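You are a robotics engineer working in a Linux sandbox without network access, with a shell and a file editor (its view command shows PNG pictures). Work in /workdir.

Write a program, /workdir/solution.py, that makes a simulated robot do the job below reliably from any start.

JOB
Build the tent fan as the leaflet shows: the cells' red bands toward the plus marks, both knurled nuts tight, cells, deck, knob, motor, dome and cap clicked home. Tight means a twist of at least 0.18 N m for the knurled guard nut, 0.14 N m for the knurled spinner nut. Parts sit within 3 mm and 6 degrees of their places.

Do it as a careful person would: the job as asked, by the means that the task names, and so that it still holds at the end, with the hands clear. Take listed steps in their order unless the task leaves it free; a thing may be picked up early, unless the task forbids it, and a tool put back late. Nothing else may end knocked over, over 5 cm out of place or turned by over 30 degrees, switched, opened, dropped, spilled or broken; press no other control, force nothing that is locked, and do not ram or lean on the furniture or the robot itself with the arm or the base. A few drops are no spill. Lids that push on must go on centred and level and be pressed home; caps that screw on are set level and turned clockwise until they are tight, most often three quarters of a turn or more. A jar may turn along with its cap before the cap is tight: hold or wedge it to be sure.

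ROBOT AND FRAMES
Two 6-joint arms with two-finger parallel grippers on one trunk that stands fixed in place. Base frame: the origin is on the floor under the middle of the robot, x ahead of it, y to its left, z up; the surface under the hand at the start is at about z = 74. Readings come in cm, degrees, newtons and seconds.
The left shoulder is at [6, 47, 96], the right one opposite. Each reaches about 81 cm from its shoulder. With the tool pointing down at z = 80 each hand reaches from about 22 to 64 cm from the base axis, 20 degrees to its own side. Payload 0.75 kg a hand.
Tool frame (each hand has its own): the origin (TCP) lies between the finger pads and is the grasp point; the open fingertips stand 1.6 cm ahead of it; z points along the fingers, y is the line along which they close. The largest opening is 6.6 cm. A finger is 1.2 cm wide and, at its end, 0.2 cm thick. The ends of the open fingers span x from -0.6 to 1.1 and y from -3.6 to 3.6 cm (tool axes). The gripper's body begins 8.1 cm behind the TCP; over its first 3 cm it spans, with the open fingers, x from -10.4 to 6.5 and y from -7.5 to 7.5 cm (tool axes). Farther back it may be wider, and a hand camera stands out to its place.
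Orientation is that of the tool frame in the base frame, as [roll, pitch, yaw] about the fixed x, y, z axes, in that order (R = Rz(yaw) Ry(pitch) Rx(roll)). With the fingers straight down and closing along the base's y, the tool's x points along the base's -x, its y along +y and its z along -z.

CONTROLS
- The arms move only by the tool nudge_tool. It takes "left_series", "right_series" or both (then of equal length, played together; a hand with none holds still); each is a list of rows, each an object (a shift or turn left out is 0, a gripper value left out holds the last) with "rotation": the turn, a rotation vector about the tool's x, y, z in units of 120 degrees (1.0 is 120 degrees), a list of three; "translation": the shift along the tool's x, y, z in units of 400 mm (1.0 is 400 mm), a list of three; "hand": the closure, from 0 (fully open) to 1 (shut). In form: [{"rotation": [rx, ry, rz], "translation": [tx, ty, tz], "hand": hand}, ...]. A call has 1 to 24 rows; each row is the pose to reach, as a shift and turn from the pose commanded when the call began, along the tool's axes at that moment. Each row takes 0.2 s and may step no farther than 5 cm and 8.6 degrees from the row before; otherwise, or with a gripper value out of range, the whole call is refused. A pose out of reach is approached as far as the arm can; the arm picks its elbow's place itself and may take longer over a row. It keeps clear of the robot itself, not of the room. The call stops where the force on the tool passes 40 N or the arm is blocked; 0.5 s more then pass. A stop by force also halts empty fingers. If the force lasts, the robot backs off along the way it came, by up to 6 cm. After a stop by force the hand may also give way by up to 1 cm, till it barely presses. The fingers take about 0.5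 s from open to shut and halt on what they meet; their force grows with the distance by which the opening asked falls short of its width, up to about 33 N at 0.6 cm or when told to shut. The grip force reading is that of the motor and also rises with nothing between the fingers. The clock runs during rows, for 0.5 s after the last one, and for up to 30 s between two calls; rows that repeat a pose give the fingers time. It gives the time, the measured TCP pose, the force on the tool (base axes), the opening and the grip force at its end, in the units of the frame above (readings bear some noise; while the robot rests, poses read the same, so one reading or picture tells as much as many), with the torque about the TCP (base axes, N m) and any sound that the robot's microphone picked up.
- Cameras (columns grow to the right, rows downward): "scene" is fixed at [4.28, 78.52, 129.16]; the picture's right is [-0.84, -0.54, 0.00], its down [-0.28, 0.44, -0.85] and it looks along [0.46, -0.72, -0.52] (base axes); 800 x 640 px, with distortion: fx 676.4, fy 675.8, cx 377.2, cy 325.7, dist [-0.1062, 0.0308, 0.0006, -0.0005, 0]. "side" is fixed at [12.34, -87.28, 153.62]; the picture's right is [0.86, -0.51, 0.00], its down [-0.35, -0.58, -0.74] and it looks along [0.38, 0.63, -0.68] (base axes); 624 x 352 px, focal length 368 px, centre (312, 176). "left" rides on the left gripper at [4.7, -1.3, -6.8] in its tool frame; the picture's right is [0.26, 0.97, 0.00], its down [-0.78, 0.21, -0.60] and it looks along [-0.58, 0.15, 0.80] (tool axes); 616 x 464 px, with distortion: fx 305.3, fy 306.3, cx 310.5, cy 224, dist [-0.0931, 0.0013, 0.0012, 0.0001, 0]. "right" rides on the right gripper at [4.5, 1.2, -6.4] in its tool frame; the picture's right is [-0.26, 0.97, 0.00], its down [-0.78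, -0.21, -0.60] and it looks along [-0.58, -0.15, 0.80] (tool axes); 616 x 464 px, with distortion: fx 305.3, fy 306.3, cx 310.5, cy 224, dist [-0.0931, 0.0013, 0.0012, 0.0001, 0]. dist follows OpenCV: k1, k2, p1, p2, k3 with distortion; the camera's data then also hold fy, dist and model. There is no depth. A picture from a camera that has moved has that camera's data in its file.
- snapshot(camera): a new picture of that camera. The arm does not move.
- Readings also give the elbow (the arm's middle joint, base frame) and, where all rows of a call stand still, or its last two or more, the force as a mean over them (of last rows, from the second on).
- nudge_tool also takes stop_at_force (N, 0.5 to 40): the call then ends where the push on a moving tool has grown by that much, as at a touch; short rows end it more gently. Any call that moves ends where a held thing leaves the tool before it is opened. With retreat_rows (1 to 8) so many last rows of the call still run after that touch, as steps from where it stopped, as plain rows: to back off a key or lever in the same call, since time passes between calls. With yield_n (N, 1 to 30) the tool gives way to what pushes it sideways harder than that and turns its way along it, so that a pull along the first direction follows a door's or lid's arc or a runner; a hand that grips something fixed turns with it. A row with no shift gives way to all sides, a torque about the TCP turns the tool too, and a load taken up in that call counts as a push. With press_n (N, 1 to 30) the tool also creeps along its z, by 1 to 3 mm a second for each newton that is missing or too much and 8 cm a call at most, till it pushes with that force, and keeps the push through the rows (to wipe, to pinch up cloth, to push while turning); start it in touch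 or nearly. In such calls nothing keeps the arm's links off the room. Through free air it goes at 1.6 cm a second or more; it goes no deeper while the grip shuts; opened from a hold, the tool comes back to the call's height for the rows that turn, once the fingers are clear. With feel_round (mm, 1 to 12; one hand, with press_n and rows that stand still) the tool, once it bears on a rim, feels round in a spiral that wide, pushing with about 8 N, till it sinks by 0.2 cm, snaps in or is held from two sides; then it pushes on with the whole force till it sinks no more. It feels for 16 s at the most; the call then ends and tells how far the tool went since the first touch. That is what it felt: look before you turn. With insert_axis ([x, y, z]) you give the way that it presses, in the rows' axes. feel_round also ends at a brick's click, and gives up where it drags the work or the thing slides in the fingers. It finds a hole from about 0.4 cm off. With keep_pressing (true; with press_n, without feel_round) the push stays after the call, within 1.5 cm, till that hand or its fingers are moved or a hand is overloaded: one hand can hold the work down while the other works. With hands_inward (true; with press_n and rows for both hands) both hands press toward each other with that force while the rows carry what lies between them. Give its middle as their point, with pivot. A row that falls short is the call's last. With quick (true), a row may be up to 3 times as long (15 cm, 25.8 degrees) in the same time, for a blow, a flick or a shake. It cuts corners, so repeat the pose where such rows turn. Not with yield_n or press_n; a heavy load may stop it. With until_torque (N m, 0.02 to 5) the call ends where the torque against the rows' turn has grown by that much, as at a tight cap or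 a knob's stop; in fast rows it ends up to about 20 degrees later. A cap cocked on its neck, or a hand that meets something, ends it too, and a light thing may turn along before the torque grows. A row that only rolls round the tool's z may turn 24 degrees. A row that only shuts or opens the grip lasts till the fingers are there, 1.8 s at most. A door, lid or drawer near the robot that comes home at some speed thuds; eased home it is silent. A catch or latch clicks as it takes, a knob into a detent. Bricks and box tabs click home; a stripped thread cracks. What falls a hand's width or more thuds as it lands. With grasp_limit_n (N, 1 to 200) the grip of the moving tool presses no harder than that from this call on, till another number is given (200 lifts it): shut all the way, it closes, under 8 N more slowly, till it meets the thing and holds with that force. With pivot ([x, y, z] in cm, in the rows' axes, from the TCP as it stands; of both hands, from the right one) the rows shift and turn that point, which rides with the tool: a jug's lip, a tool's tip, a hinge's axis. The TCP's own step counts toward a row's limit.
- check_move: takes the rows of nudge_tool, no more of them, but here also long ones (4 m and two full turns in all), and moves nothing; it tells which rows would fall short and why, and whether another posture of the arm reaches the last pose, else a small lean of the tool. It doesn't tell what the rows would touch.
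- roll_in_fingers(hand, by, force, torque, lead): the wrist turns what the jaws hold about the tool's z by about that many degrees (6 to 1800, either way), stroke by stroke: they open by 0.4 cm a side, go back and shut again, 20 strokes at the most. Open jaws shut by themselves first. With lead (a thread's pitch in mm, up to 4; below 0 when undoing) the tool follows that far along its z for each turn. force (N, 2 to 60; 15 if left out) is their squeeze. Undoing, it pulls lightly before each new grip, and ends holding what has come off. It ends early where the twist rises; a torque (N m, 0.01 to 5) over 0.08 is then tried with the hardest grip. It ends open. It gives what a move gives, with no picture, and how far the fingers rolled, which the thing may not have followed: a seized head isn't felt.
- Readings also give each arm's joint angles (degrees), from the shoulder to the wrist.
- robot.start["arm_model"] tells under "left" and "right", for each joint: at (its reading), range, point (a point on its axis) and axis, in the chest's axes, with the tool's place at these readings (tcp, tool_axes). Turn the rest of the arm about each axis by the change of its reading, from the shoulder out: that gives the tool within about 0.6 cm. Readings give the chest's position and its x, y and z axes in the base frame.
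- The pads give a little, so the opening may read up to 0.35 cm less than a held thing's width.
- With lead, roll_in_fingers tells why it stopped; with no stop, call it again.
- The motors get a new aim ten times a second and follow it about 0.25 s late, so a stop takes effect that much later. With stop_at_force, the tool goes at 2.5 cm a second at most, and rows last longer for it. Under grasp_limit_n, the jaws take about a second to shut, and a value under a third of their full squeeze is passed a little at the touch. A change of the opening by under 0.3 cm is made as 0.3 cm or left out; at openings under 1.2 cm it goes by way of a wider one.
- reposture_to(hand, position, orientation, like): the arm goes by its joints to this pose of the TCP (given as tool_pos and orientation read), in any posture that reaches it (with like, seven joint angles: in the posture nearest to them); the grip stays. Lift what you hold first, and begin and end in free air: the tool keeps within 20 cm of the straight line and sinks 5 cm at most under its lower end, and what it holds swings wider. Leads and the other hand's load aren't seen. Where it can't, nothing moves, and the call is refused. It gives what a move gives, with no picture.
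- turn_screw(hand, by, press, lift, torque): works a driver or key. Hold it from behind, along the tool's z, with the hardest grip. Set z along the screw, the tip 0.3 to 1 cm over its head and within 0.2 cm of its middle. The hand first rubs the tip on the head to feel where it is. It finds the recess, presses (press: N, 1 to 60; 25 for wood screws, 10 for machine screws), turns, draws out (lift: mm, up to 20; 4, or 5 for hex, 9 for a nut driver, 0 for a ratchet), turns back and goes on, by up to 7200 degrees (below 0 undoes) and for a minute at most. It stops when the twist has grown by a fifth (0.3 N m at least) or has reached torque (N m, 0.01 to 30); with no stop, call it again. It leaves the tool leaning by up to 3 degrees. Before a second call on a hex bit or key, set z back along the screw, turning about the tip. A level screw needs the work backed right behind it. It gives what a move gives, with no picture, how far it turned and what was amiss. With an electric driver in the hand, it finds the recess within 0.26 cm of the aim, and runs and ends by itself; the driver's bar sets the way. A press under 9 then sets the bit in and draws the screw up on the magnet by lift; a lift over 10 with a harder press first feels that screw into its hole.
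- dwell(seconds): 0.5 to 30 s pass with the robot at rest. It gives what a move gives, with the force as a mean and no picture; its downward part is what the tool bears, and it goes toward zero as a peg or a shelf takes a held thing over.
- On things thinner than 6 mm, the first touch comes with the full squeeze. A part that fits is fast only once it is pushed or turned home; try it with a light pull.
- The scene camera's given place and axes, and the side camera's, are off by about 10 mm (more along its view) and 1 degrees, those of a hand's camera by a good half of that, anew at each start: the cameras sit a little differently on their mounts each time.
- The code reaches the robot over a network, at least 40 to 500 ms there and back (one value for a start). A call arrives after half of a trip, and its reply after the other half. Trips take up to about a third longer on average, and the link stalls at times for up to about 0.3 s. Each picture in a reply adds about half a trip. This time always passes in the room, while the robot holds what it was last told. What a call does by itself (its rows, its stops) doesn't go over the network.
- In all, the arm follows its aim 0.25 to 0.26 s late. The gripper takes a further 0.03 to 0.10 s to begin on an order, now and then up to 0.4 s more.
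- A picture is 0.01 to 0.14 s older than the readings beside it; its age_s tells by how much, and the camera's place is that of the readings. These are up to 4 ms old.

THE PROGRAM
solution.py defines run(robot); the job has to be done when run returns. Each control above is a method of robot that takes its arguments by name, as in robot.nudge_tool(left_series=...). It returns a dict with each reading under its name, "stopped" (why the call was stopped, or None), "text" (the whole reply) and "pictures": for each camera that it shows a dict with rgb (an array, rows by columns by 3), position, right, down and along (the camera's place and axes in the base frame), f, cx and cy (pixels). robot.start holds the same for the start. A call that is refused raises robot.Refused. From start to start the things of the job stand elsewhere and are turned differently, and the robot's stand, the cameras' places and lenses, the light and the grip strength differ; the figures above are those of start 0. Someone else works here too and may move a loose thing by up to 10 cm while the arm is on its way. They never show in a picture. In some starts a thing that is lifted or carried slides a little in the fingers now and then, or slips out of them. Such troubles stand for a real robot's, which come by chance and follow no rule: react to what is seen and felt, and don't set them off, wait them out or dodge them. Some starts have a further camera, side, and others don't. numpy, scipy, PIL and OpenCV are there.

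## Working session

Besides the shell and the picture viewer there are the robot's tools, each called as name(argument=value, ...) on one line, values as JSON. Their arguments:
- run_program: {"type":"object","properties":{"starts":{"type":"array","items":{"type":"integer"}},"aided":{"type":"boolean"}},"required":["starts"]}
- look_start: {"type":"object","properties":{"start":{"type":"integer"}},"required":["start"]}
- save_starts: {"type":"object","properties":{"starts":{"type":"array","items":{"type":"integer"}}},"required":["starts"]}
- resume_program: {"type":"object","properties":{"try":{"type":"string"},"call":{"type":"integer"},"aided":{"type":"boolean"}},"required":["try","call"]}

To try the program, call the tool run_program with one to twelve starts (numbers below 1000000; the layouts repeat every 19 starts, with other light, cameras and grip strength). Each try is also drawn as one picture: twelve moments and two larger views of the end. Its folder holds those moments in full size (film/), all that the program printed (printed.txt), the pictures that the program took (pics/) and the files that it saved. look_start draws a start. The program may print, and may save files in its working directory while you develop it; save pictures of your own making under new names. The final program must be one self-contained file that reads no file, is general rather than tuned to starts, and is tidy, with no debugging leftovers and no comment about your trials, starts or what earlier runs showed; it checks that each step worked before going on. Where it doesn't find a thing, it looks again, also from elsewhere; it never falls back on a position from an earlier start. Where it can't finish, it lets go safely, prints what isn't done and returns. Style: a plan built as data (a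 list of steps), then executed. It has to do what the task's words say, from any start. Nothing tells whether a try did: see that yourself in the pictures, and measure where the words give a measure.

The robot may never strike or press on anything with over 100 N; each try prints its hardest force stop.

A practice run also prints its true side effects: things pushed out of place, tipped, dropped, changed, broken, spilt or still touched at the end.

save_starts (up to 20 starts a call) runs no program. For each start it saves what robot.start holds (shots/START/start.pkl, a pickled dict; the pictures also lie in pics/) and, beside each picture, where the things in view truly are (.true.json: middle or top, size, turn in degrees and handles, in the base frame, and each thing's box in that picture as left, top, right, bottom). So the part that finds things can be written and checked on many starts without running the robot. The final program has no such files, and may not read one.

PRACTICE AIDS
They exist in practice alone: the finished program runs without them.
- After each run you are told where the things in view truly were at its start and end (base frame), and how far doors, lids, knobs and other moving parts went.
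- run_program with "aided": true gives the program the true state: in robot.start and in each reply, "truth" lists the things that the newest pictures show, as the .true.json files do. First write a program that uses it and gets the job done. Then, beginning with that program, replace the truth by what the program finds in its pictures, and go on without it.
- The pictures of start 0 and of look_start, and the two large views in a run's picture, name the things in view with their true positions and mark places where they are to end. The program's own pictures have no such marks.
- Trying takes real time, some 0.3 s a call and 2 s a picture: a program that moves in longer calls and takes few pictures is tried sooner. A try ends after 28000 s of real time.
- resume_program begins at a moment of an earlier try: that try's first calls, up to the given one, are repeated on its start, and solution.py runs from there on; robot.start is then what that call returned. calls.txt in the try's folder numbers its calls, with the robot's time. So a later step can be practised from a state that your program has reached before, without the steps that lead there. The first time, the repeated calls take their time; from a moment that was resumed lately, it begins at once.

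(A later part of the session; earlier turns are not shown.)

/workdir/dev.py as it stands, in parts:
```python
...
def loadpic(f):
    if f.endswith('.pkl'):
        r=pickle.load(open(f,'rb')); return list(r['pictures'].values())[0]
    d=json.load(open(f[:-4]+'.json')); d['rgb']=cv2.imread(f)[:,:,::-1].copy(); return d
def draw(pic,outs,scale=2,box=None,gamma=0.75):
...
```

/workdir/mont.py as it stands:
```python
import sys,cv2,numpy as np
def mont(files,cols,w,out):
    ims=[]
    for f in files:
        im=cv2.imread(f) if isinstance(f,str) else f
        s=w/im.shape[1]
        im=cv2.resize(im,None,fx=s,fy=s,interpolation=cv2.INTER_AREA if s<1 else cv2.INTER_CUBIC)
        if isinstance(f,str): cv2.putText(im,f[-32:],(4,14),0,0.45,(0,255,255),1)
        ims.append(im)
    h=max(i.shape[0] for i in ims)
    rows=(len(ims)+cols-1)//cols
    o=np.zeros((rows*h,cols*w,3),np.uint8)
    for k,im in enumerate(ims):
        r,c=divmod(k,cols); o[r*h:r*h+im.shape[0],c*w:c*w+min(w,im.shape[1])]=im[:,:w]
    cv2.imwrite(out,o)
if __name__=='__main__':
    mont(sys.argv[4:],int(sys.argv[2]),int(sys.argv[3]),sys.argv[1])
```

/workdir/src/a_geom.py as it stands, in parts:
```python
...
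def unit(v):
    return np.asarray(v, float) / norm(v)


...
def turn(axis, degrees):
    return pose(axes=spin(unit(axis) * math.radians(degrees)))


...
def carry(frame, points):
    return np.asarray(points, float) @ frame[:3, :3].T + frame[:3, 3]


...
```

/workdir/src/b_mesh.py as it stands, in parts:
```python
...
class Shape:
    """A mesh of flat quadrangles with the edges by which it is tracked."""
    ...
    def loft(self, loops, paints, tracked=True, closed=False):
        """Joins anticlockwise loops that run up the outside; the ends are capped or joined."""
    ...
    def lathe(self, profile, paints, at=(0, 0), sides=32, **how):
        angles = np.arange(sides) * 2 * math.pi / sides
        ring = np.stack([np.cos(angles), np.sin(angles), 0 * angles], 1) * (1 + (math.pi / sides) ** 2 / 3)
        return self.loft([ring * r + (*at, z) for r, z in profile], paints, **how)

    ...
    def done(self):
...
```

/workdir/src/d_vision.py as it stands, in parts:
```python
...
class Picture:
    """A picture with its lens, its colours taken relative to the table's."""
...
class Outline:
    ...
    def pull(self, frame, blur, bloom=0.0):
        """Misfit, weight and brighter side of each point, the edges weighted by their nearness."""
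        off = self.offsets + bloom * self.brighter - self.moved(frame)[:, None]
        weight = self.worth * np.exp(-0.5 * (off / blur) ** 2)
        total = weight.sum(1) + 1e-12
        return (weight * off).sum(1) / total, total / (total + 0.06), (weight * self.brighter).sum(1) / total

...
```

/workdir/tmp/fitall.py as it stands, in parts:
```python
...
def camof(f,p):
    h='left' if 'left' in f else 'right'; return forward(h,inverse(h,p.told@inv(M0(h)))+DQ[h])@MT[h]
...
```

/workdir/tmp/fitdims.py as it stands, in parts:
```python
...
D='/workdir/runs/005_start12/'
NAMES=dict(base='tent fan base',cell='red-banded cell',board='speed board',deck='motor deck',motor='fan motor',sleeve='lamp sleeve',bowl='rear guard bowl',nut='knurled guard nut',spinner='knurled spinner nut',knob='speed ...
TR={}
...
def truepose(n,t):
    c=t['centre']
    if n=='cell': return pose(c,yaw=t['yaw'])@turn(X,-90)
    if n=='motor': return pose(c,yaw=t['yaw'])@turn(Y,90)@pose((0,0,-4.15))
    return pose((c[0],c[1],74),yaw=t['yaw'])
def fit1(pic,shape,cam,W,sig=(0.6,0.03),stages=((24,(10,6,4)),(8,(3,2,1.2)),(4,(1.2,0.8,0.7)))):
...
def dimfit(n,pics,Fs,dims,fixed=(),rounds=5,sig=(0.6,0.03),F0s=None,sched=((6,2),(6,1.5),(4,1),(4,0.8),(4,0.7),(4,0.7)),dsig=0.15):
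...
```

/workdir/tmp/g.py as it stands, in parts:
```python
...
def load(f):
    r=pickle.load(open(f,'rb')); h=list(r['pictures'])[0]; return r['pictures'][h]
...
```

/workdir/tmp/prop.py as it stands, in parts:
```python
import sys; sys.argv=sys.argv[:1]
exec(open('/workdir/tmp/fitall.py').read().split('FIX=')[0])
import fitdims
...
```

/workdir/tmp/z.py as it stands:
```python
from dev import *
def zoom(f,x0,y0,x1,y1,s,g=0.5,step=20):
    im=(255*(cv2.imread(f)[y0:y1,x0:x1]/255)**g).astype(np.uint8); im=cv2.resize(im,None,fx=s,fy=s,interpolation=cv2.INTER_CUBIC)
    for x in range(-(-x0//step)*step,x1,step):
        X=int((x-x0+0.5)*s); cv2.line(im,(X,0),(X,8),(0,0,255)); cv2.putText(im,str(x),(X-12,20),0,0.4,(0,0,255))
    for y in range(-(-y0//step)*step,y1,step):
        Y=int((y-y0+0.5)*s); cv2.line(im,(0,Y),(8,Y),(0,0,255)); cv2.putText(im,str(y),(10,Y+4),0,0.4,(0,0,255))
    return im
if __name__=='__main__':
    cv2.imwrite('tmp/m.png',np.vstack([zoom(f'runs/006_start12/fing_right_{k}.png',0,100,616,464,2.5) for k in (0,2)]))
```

View /workdir/tmp/m.png

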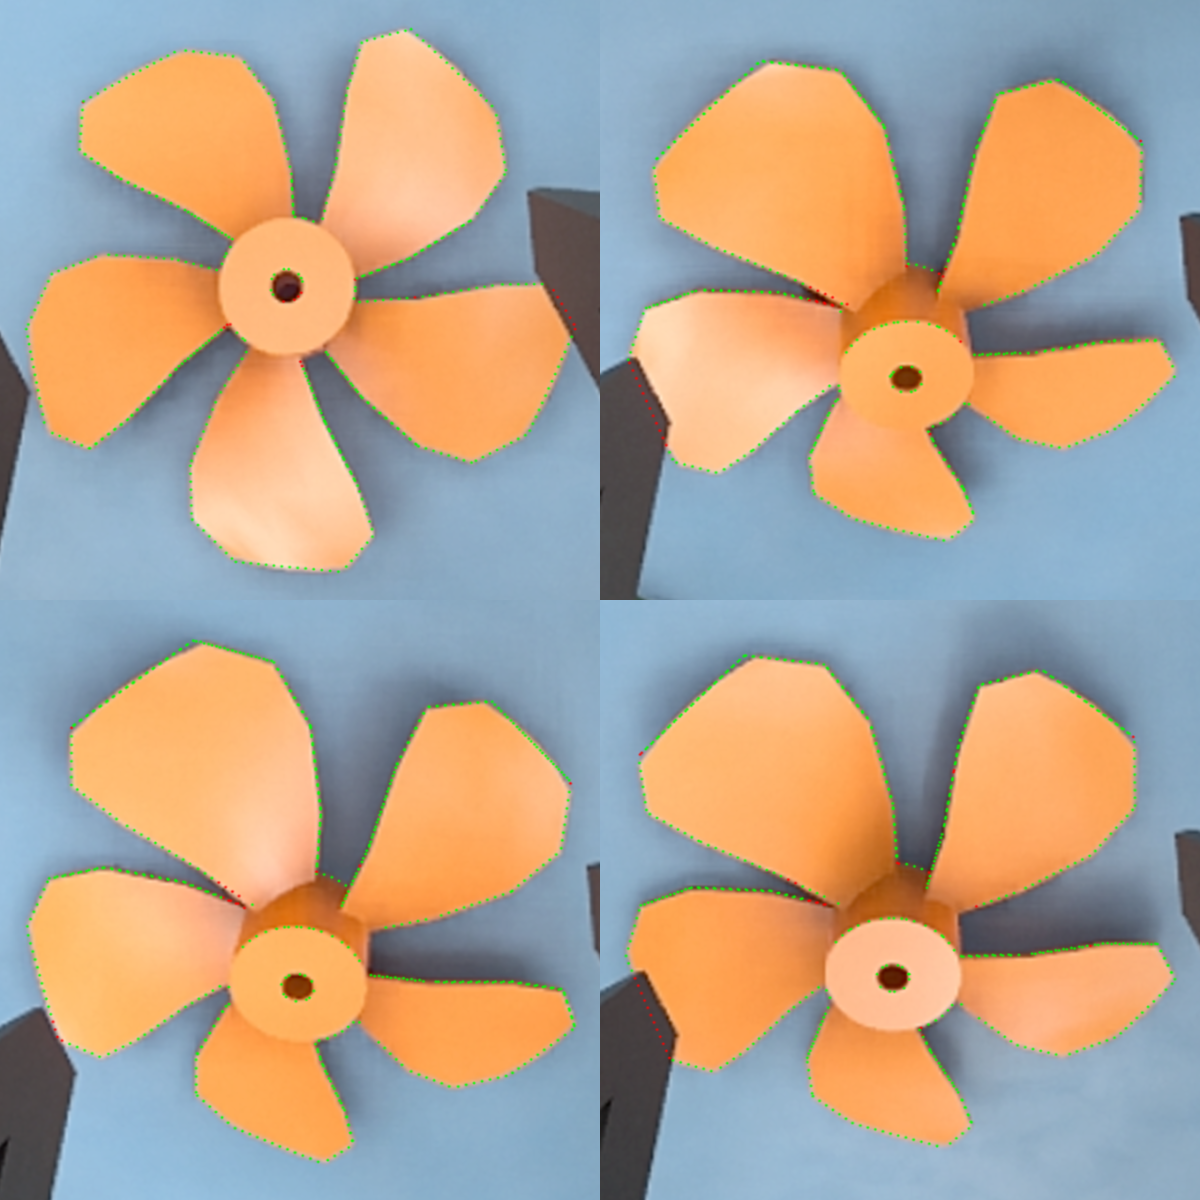

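```bash
cd /workdir && cat > tmp/dome.py <<'E'
import sys; sys.argv=sys.argv[:1]
exec(open('/workdir/tmp/fitall.py').read().split('FIX=')[0])
import fitdims
def spokes(s,path,paint,w,phase):
    path=np.array(path)
    for k in range(20):
        loops=[]
        for i,(r,z) in enumerate(path):
            t=unit(path[min(i+1,len(path)-1)]-path[max(i-1,0)]); nrm=np.array([-t[1],0,t[0]])
            loops.append(carry(turn(Z,18*k+phase),[np.array([r,0,z])+w*(math.cos(a)*Y+math.sin(a)*nrm) for a in np.radians(np.arange(0,360,60))]))
        s.loft(loops,paint)
def pb(n,d):
    d=namedtuple('D',d)(**d); s=Shape()
    if n=='dome':
        s.lathe([(d.rs,0),(d.rs,d.z0),(d.r,d.z0),(d.r,d.h0),(d.ri,d.h0),(d.ri,d.z0),(d.rk,d.z0),(d.rk,0)],'green',closed=True,sides=64); s.lathe([(d.hr,d.hz0),(d.hr,d.h),(d.hi,d.h),(d.hi,d.fl)],'green')
        spokes(s,[(d.hr,d.s0),(d.r1,d.s1),(d.r2,d.h0)],'green',d.w,d.ph*10)
    else:
        s.lathe([(d.r,d.z0),(d.r,d.h),(d.ri,d.h),(d.ri,d.z0)],'cream',closed=True,sides=64); s.lathe([(d.hr,0),(d.hr,d.hz),(d.hi,d.hz),(d.hi,0)],'cream',closed=True)
        spokes(s,[(d.hr,d.s0),(d.r1,d.s1),(d.r2,d.z0)],'cream',d.w,d.ph*10)
    return s.done()
fitdims.build=pb; I=[]
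for n,d,fx in (('dome',dict(r=7.9,z0=0.6,h0=1.0,ri=7.2,rs=7.15,rk=7.0,hr=2.4,hi=1.55,hz0=2.95,h=4.2,fl=3.5,s0=3.1,r1=6.3,s1=2.2,r2=7.4,w=0.1,ph=0),('r','h','rs')),
               ('bowl',dict(r=7.55,ri=7.2,z0=1.2,h=3.8,hr=3.15,hi=1.14,hz=0.25,s0=0.12,r1=6.0,s1=0.4,r2=7.35,w=0.1,ph=0),('r','h'))):
    W=truepose(n,TR[NAMES[n]])
    files=sorted(glob.glob(D+NAMES[n].replace(' ','_')+'*.pkl')); pics=[Picture(loadpic(f)) for f in files]; cams=[camof(f,p) for f,p in zip(files,pics)]
    best=[]
    for ph in np.arange(0,1.8,0.3):
        sh=pb(n,{**d,'ph':ph}); F,o=fit1(pics[0],sh,cams[0],W,sig=(0.4,0.005)); best.append((o.pull(F,1.0)[1].mean(),ph))
    print(best); d['ph']=max(best)[1]; sh=pb(n,d)
    Fs=[fit1(p,sh,c,W,sig=(0.4,0.01))[0] for p,c in zip(pics,cams)]
    outs=dimfit(n,pics,Fs,d,fixed=fx,sig=(0.3,0.01),F0s=[inv(c)@W for c in cams],dsig=0.3,sched=((8,3),(6,2),(6,1.5),(4,1),(4,0.8),(4,0.7)))
    print('  off',np.array([(c@F)[:3,3]-W[:3,3] for c,F in zip(cams,Fs)]).mean(0))
    I+=[draw(p,[(o,F)],box=10,scale=3) for p,o,F in zip(pics,outs,Fs)][:2]
mont(I,2,800,'/workdir/tmp/m.png')
E
./py tmp/dome.py
```

```text
[(np.float64(0.7226165896594036), np.float64(0.0)), (np.float64(0.721214227804744), np.float64(0.3)), (np.float64(0.3125877183037021), np.float64(0.6)), (np.float64(0.2652460556223046), np.float64(0.8999999999999999)), (np.float64(0.7139937208444072), np.float64(1.2)), (np.float64(0.7315903467101501), np.float64(1.5))]
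dome z0=0.960(0.021) h0=0.573(0.074) ri=7.205(0.013) rk=7.201(0.011) hr=2.394(0.009) hi=1.583(0.019) hz0=3.003(0.041) fl=3.500(0.300) s0=3.120(0.018) r1=6.383(0.027) s1=2.544(0.020) r2=7.677(0.069) w=0.133(0.002) ph=1.743(0.027) bloom -0.16
  inl [0.77 0.84 0.85 0.83] rms [0.18 0.28 0.27 0.25]
  off [0.32 0.17 0.04]
[(np.float64(0.8724433117563009), np.float64(0.0)), (np.float64(0.8668116637147886), np.float64(0.3)), (np.float64(0.863416486465059), np.float64(0.6)), (np.float64(0.4547362750290266), np.float64(0.8999999999999999)), (np.float64(0.45487568221039515), np.float64(1.2)), (np.float64(0.8666484574182428), np.float64(1.5))]
bowl ri=7.241(0.006) z0=1.170(0.009) hr=3.117(0.009) hi=1.182(0.009) hz=0.262(0.018) s0=0.123(0.011) r1=6.432(0.027) s1=0.365(0.012) r2=7.274(0.028) w=0.150(0.004) ph=0.078(0.023) bloom -0.04
  inl [0.87 0.86 0.85 0.85 0.9 ] rms [0.25 0.32 0.34 0.34 0.32]
  off [ 0.06  0.07 -0.21]
```

View /workdir/tmp/m.png

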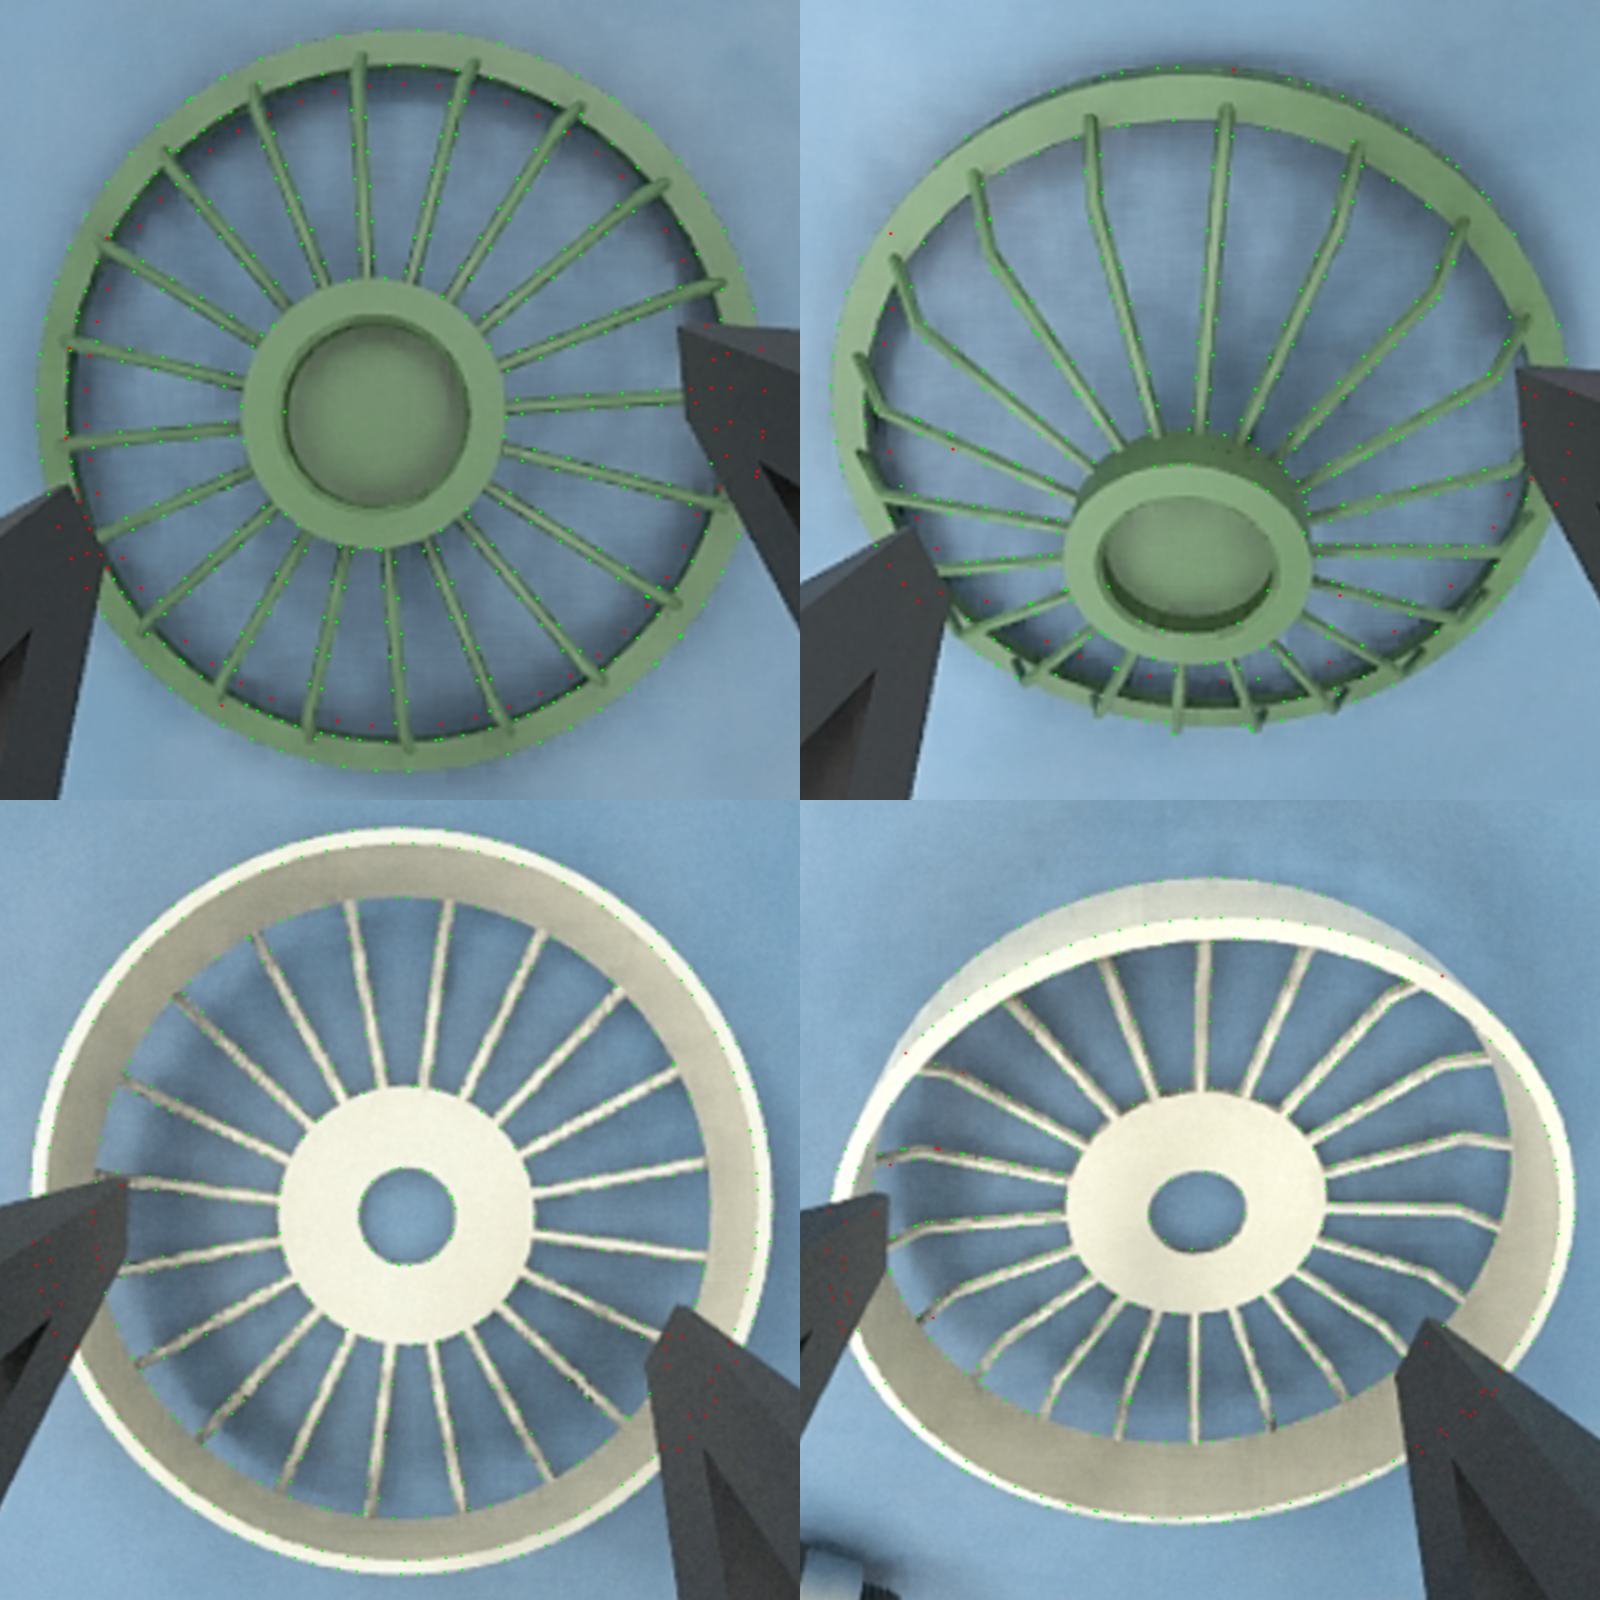

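```bash
cd /workdir && cat > tmp/v.py <<'E'
from z import *
L=[]
for s in range(19):
  for cam in ('scene','side'):
    for t in json.load(open(f'shots/{s}/pics/000_{cam}.true.json'))['things']:
        if t['name']=='domed guard' and t.get('box'): L.append((t['box'][2]-t['box'][0],s,cam,t['box']))
L.sort(reverse=True); ims=[]
for w,s,cam,b in L[:4]:
    im=cv2.imread(f'shots/{s}/pics/000_{cam}.png')[max(b[1]-8,0):b[3]+8,max(b[0]-8,0):b[2]+8]; ims.append((255*(im/255)**0.7).astype(np.uint8))
for f,b in (('propeller_right_1',(150,250,270,370)),('propeller_right_3',(0,0,616,464))):
    im=cv2.imread(f'runs/005_start12/{f}.png')[b[1]:b[3],b[0]:b[2]]; ims.append((255*(im/255)**0.7).astype(np.uint8))
mont(ims[:4],2,800,'tmp/m.png')
E
./py tmp/v.py
```

```text
(no output)
```

View /workdir/tmp/m.png

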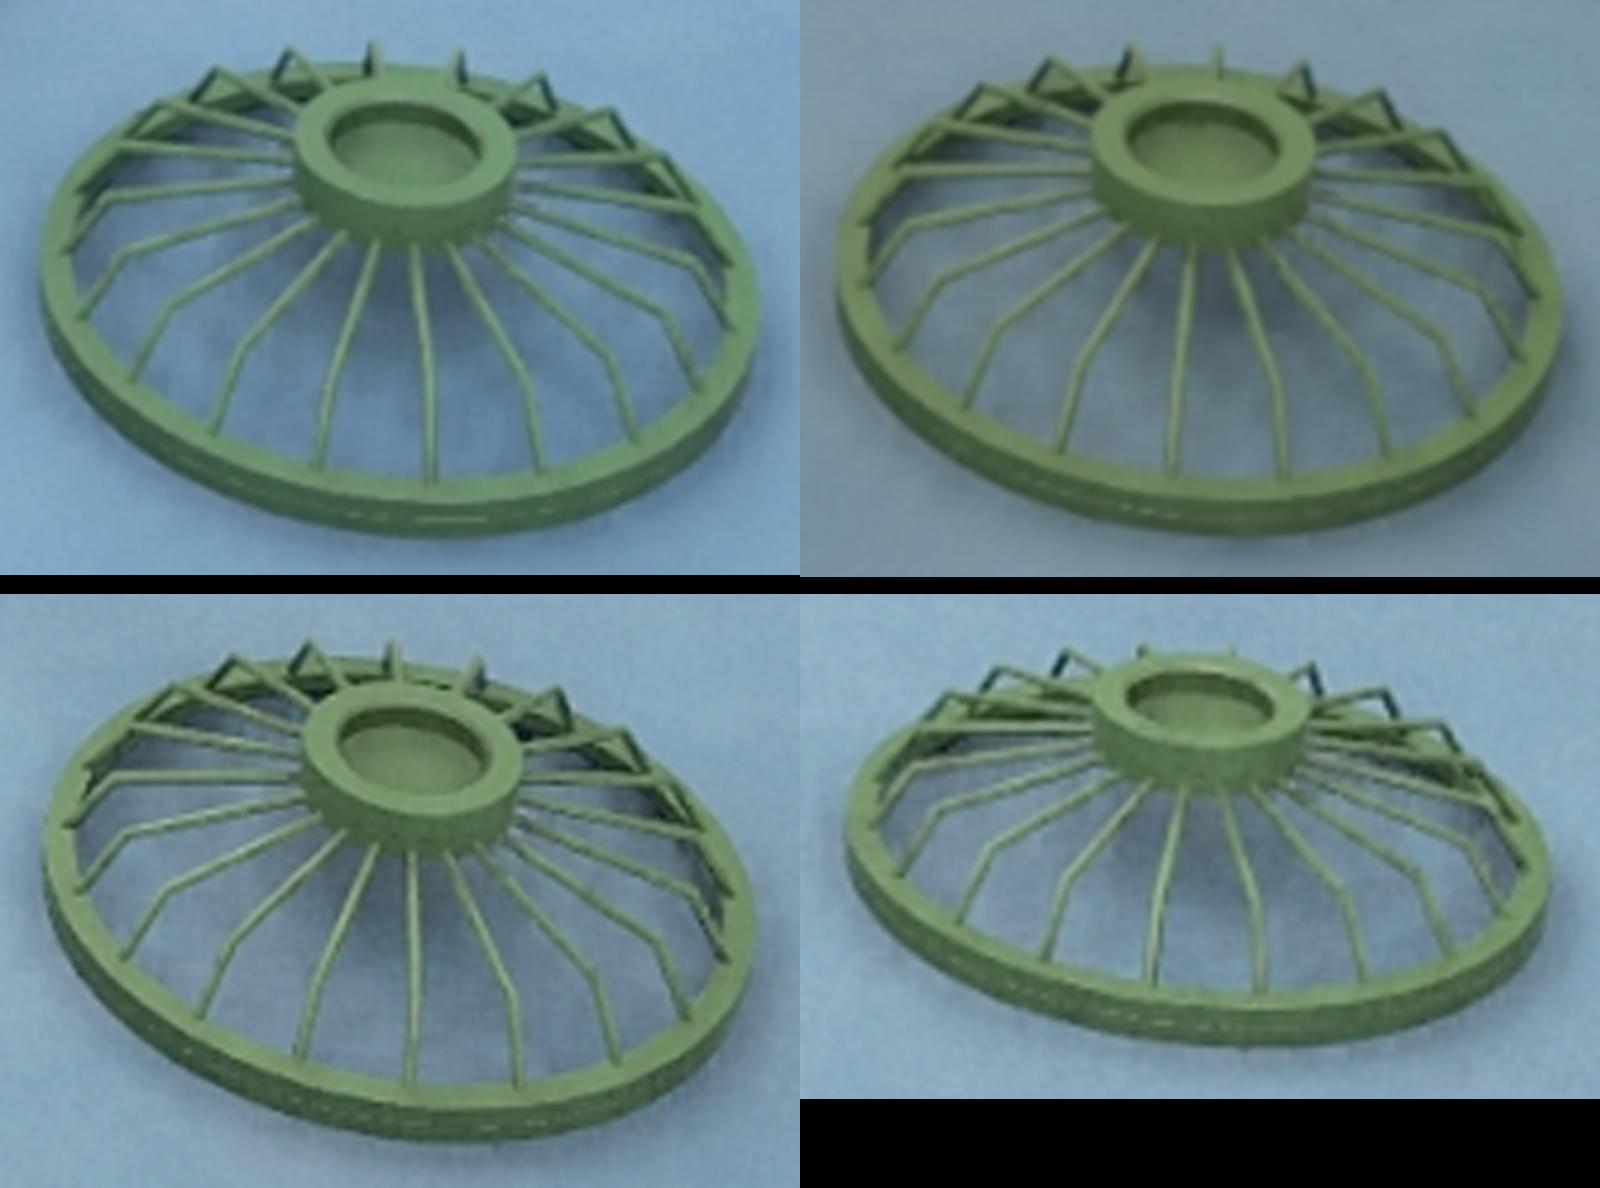

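```bash
cd /workdir && cat > tmp/lay.py <<'E'
from dev import *
import math
SH={'tent fan base':'base','red-banded cell':'cell','speed board':'board','motor deck':'deck','fan motor':'motor','speed knob':'knob','lamp sleeve':'sleeve','rear guard bowl':'bowl','knurled guard nut':'nut','propeller':'prop','knurled spinner nut':'spin','domed guard':'dome','hub cap':'cap'}
def things(s):
    T={}
    for f in glob.glob(f'/workdir/shots/{s}/pics/*.true.json'):
        for t in json.load(open(f))['things']: T[t['name'],tuple(t['centre'])]=t
    return sorted(T.values(),key=lambda t:list(SH).index(t['name']) if t['name'] in SH else 99)
if __name__=='__main__':
  ims=[]
  for s in range(19):
    im=np.full((420,220,3),255,np.uint8); P=lambda x,y:(int((x-10)*3),int((70-y)*3))
    for y in (47,-47):
        for r,c in ((60,(0,160,0)),(70,(0,0,200))): cv2.circle(im,P(6,y),r*3,c,1)
    row=[]
    for t in things(s):
        x,y,z=t['centre']; n=SH.get(t['name'],t['name']); dl,dr=math.hypot(x-6,y-47),math.hypot(x-6,y+47)
        if min(dl,dr)>58: row.append(f"{n}:{min(dl,dr):.0f}{'L' if dl<dr else 'R'}")
        sz=t['size'] if n!='motor' else (8.3,3.3)
        if n in('base','cell','board','deck','motor'): cv2.polylines(im,[cv2.boxPoints((P(x,y),(sz[0]*3,sz[1]*3),-t['yaw'])).astype(int)],True,(0,0,0))
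        else: cv2.circle(im,P(x,y),int(sz[0]*1.5),(0,0,0))
        cv2.putText(im,n[:3] if n!='cell' else '',(P(x,y)[0]-9,P(x,y)[1]+3),0,0.33,(200,0,0))
    cv2.putText(im,str(s),(2,14),0,0.5,(0,0,0)); ims.append(im)
    print(s,len(things(s)),' '.join(row))
  mont(ims,7,260,'tmp/m.png')
E
./py tmp/lay.py
```

```text
0 16 base:60R deck:58L knob:63R bowl:64L
1 16 cell:72R cell:58L deck:65L bowl:60L
2 16 base:66R cell:69L deck:58L
3 16 base:65L
4 16 base:70L deck:62L prop:62R dome:66R
5 16 base:62R cell:65L
6 16 base:62R
7 16 deck:62L knob:68R nut:64R
8 16 base:63L deck:61L spin:66R
9 16 base:67R motor:70L
10 16 base:67R cell:60L cell:69L board:62R bowl:65L
11 16 base:63L
12 16 deck:60L knob:64L nut:65R cap:61R
13 16 base:63R cell:65L bowl:59L dome:59R
14 16 base:59L
15 16 cell:67L
16 16 base:63L spin:67R dome:59R
17 16 deck:65L bowl:58L dome:59R
18 16 cell:66L deck:65L knob:65R dome:62R
```

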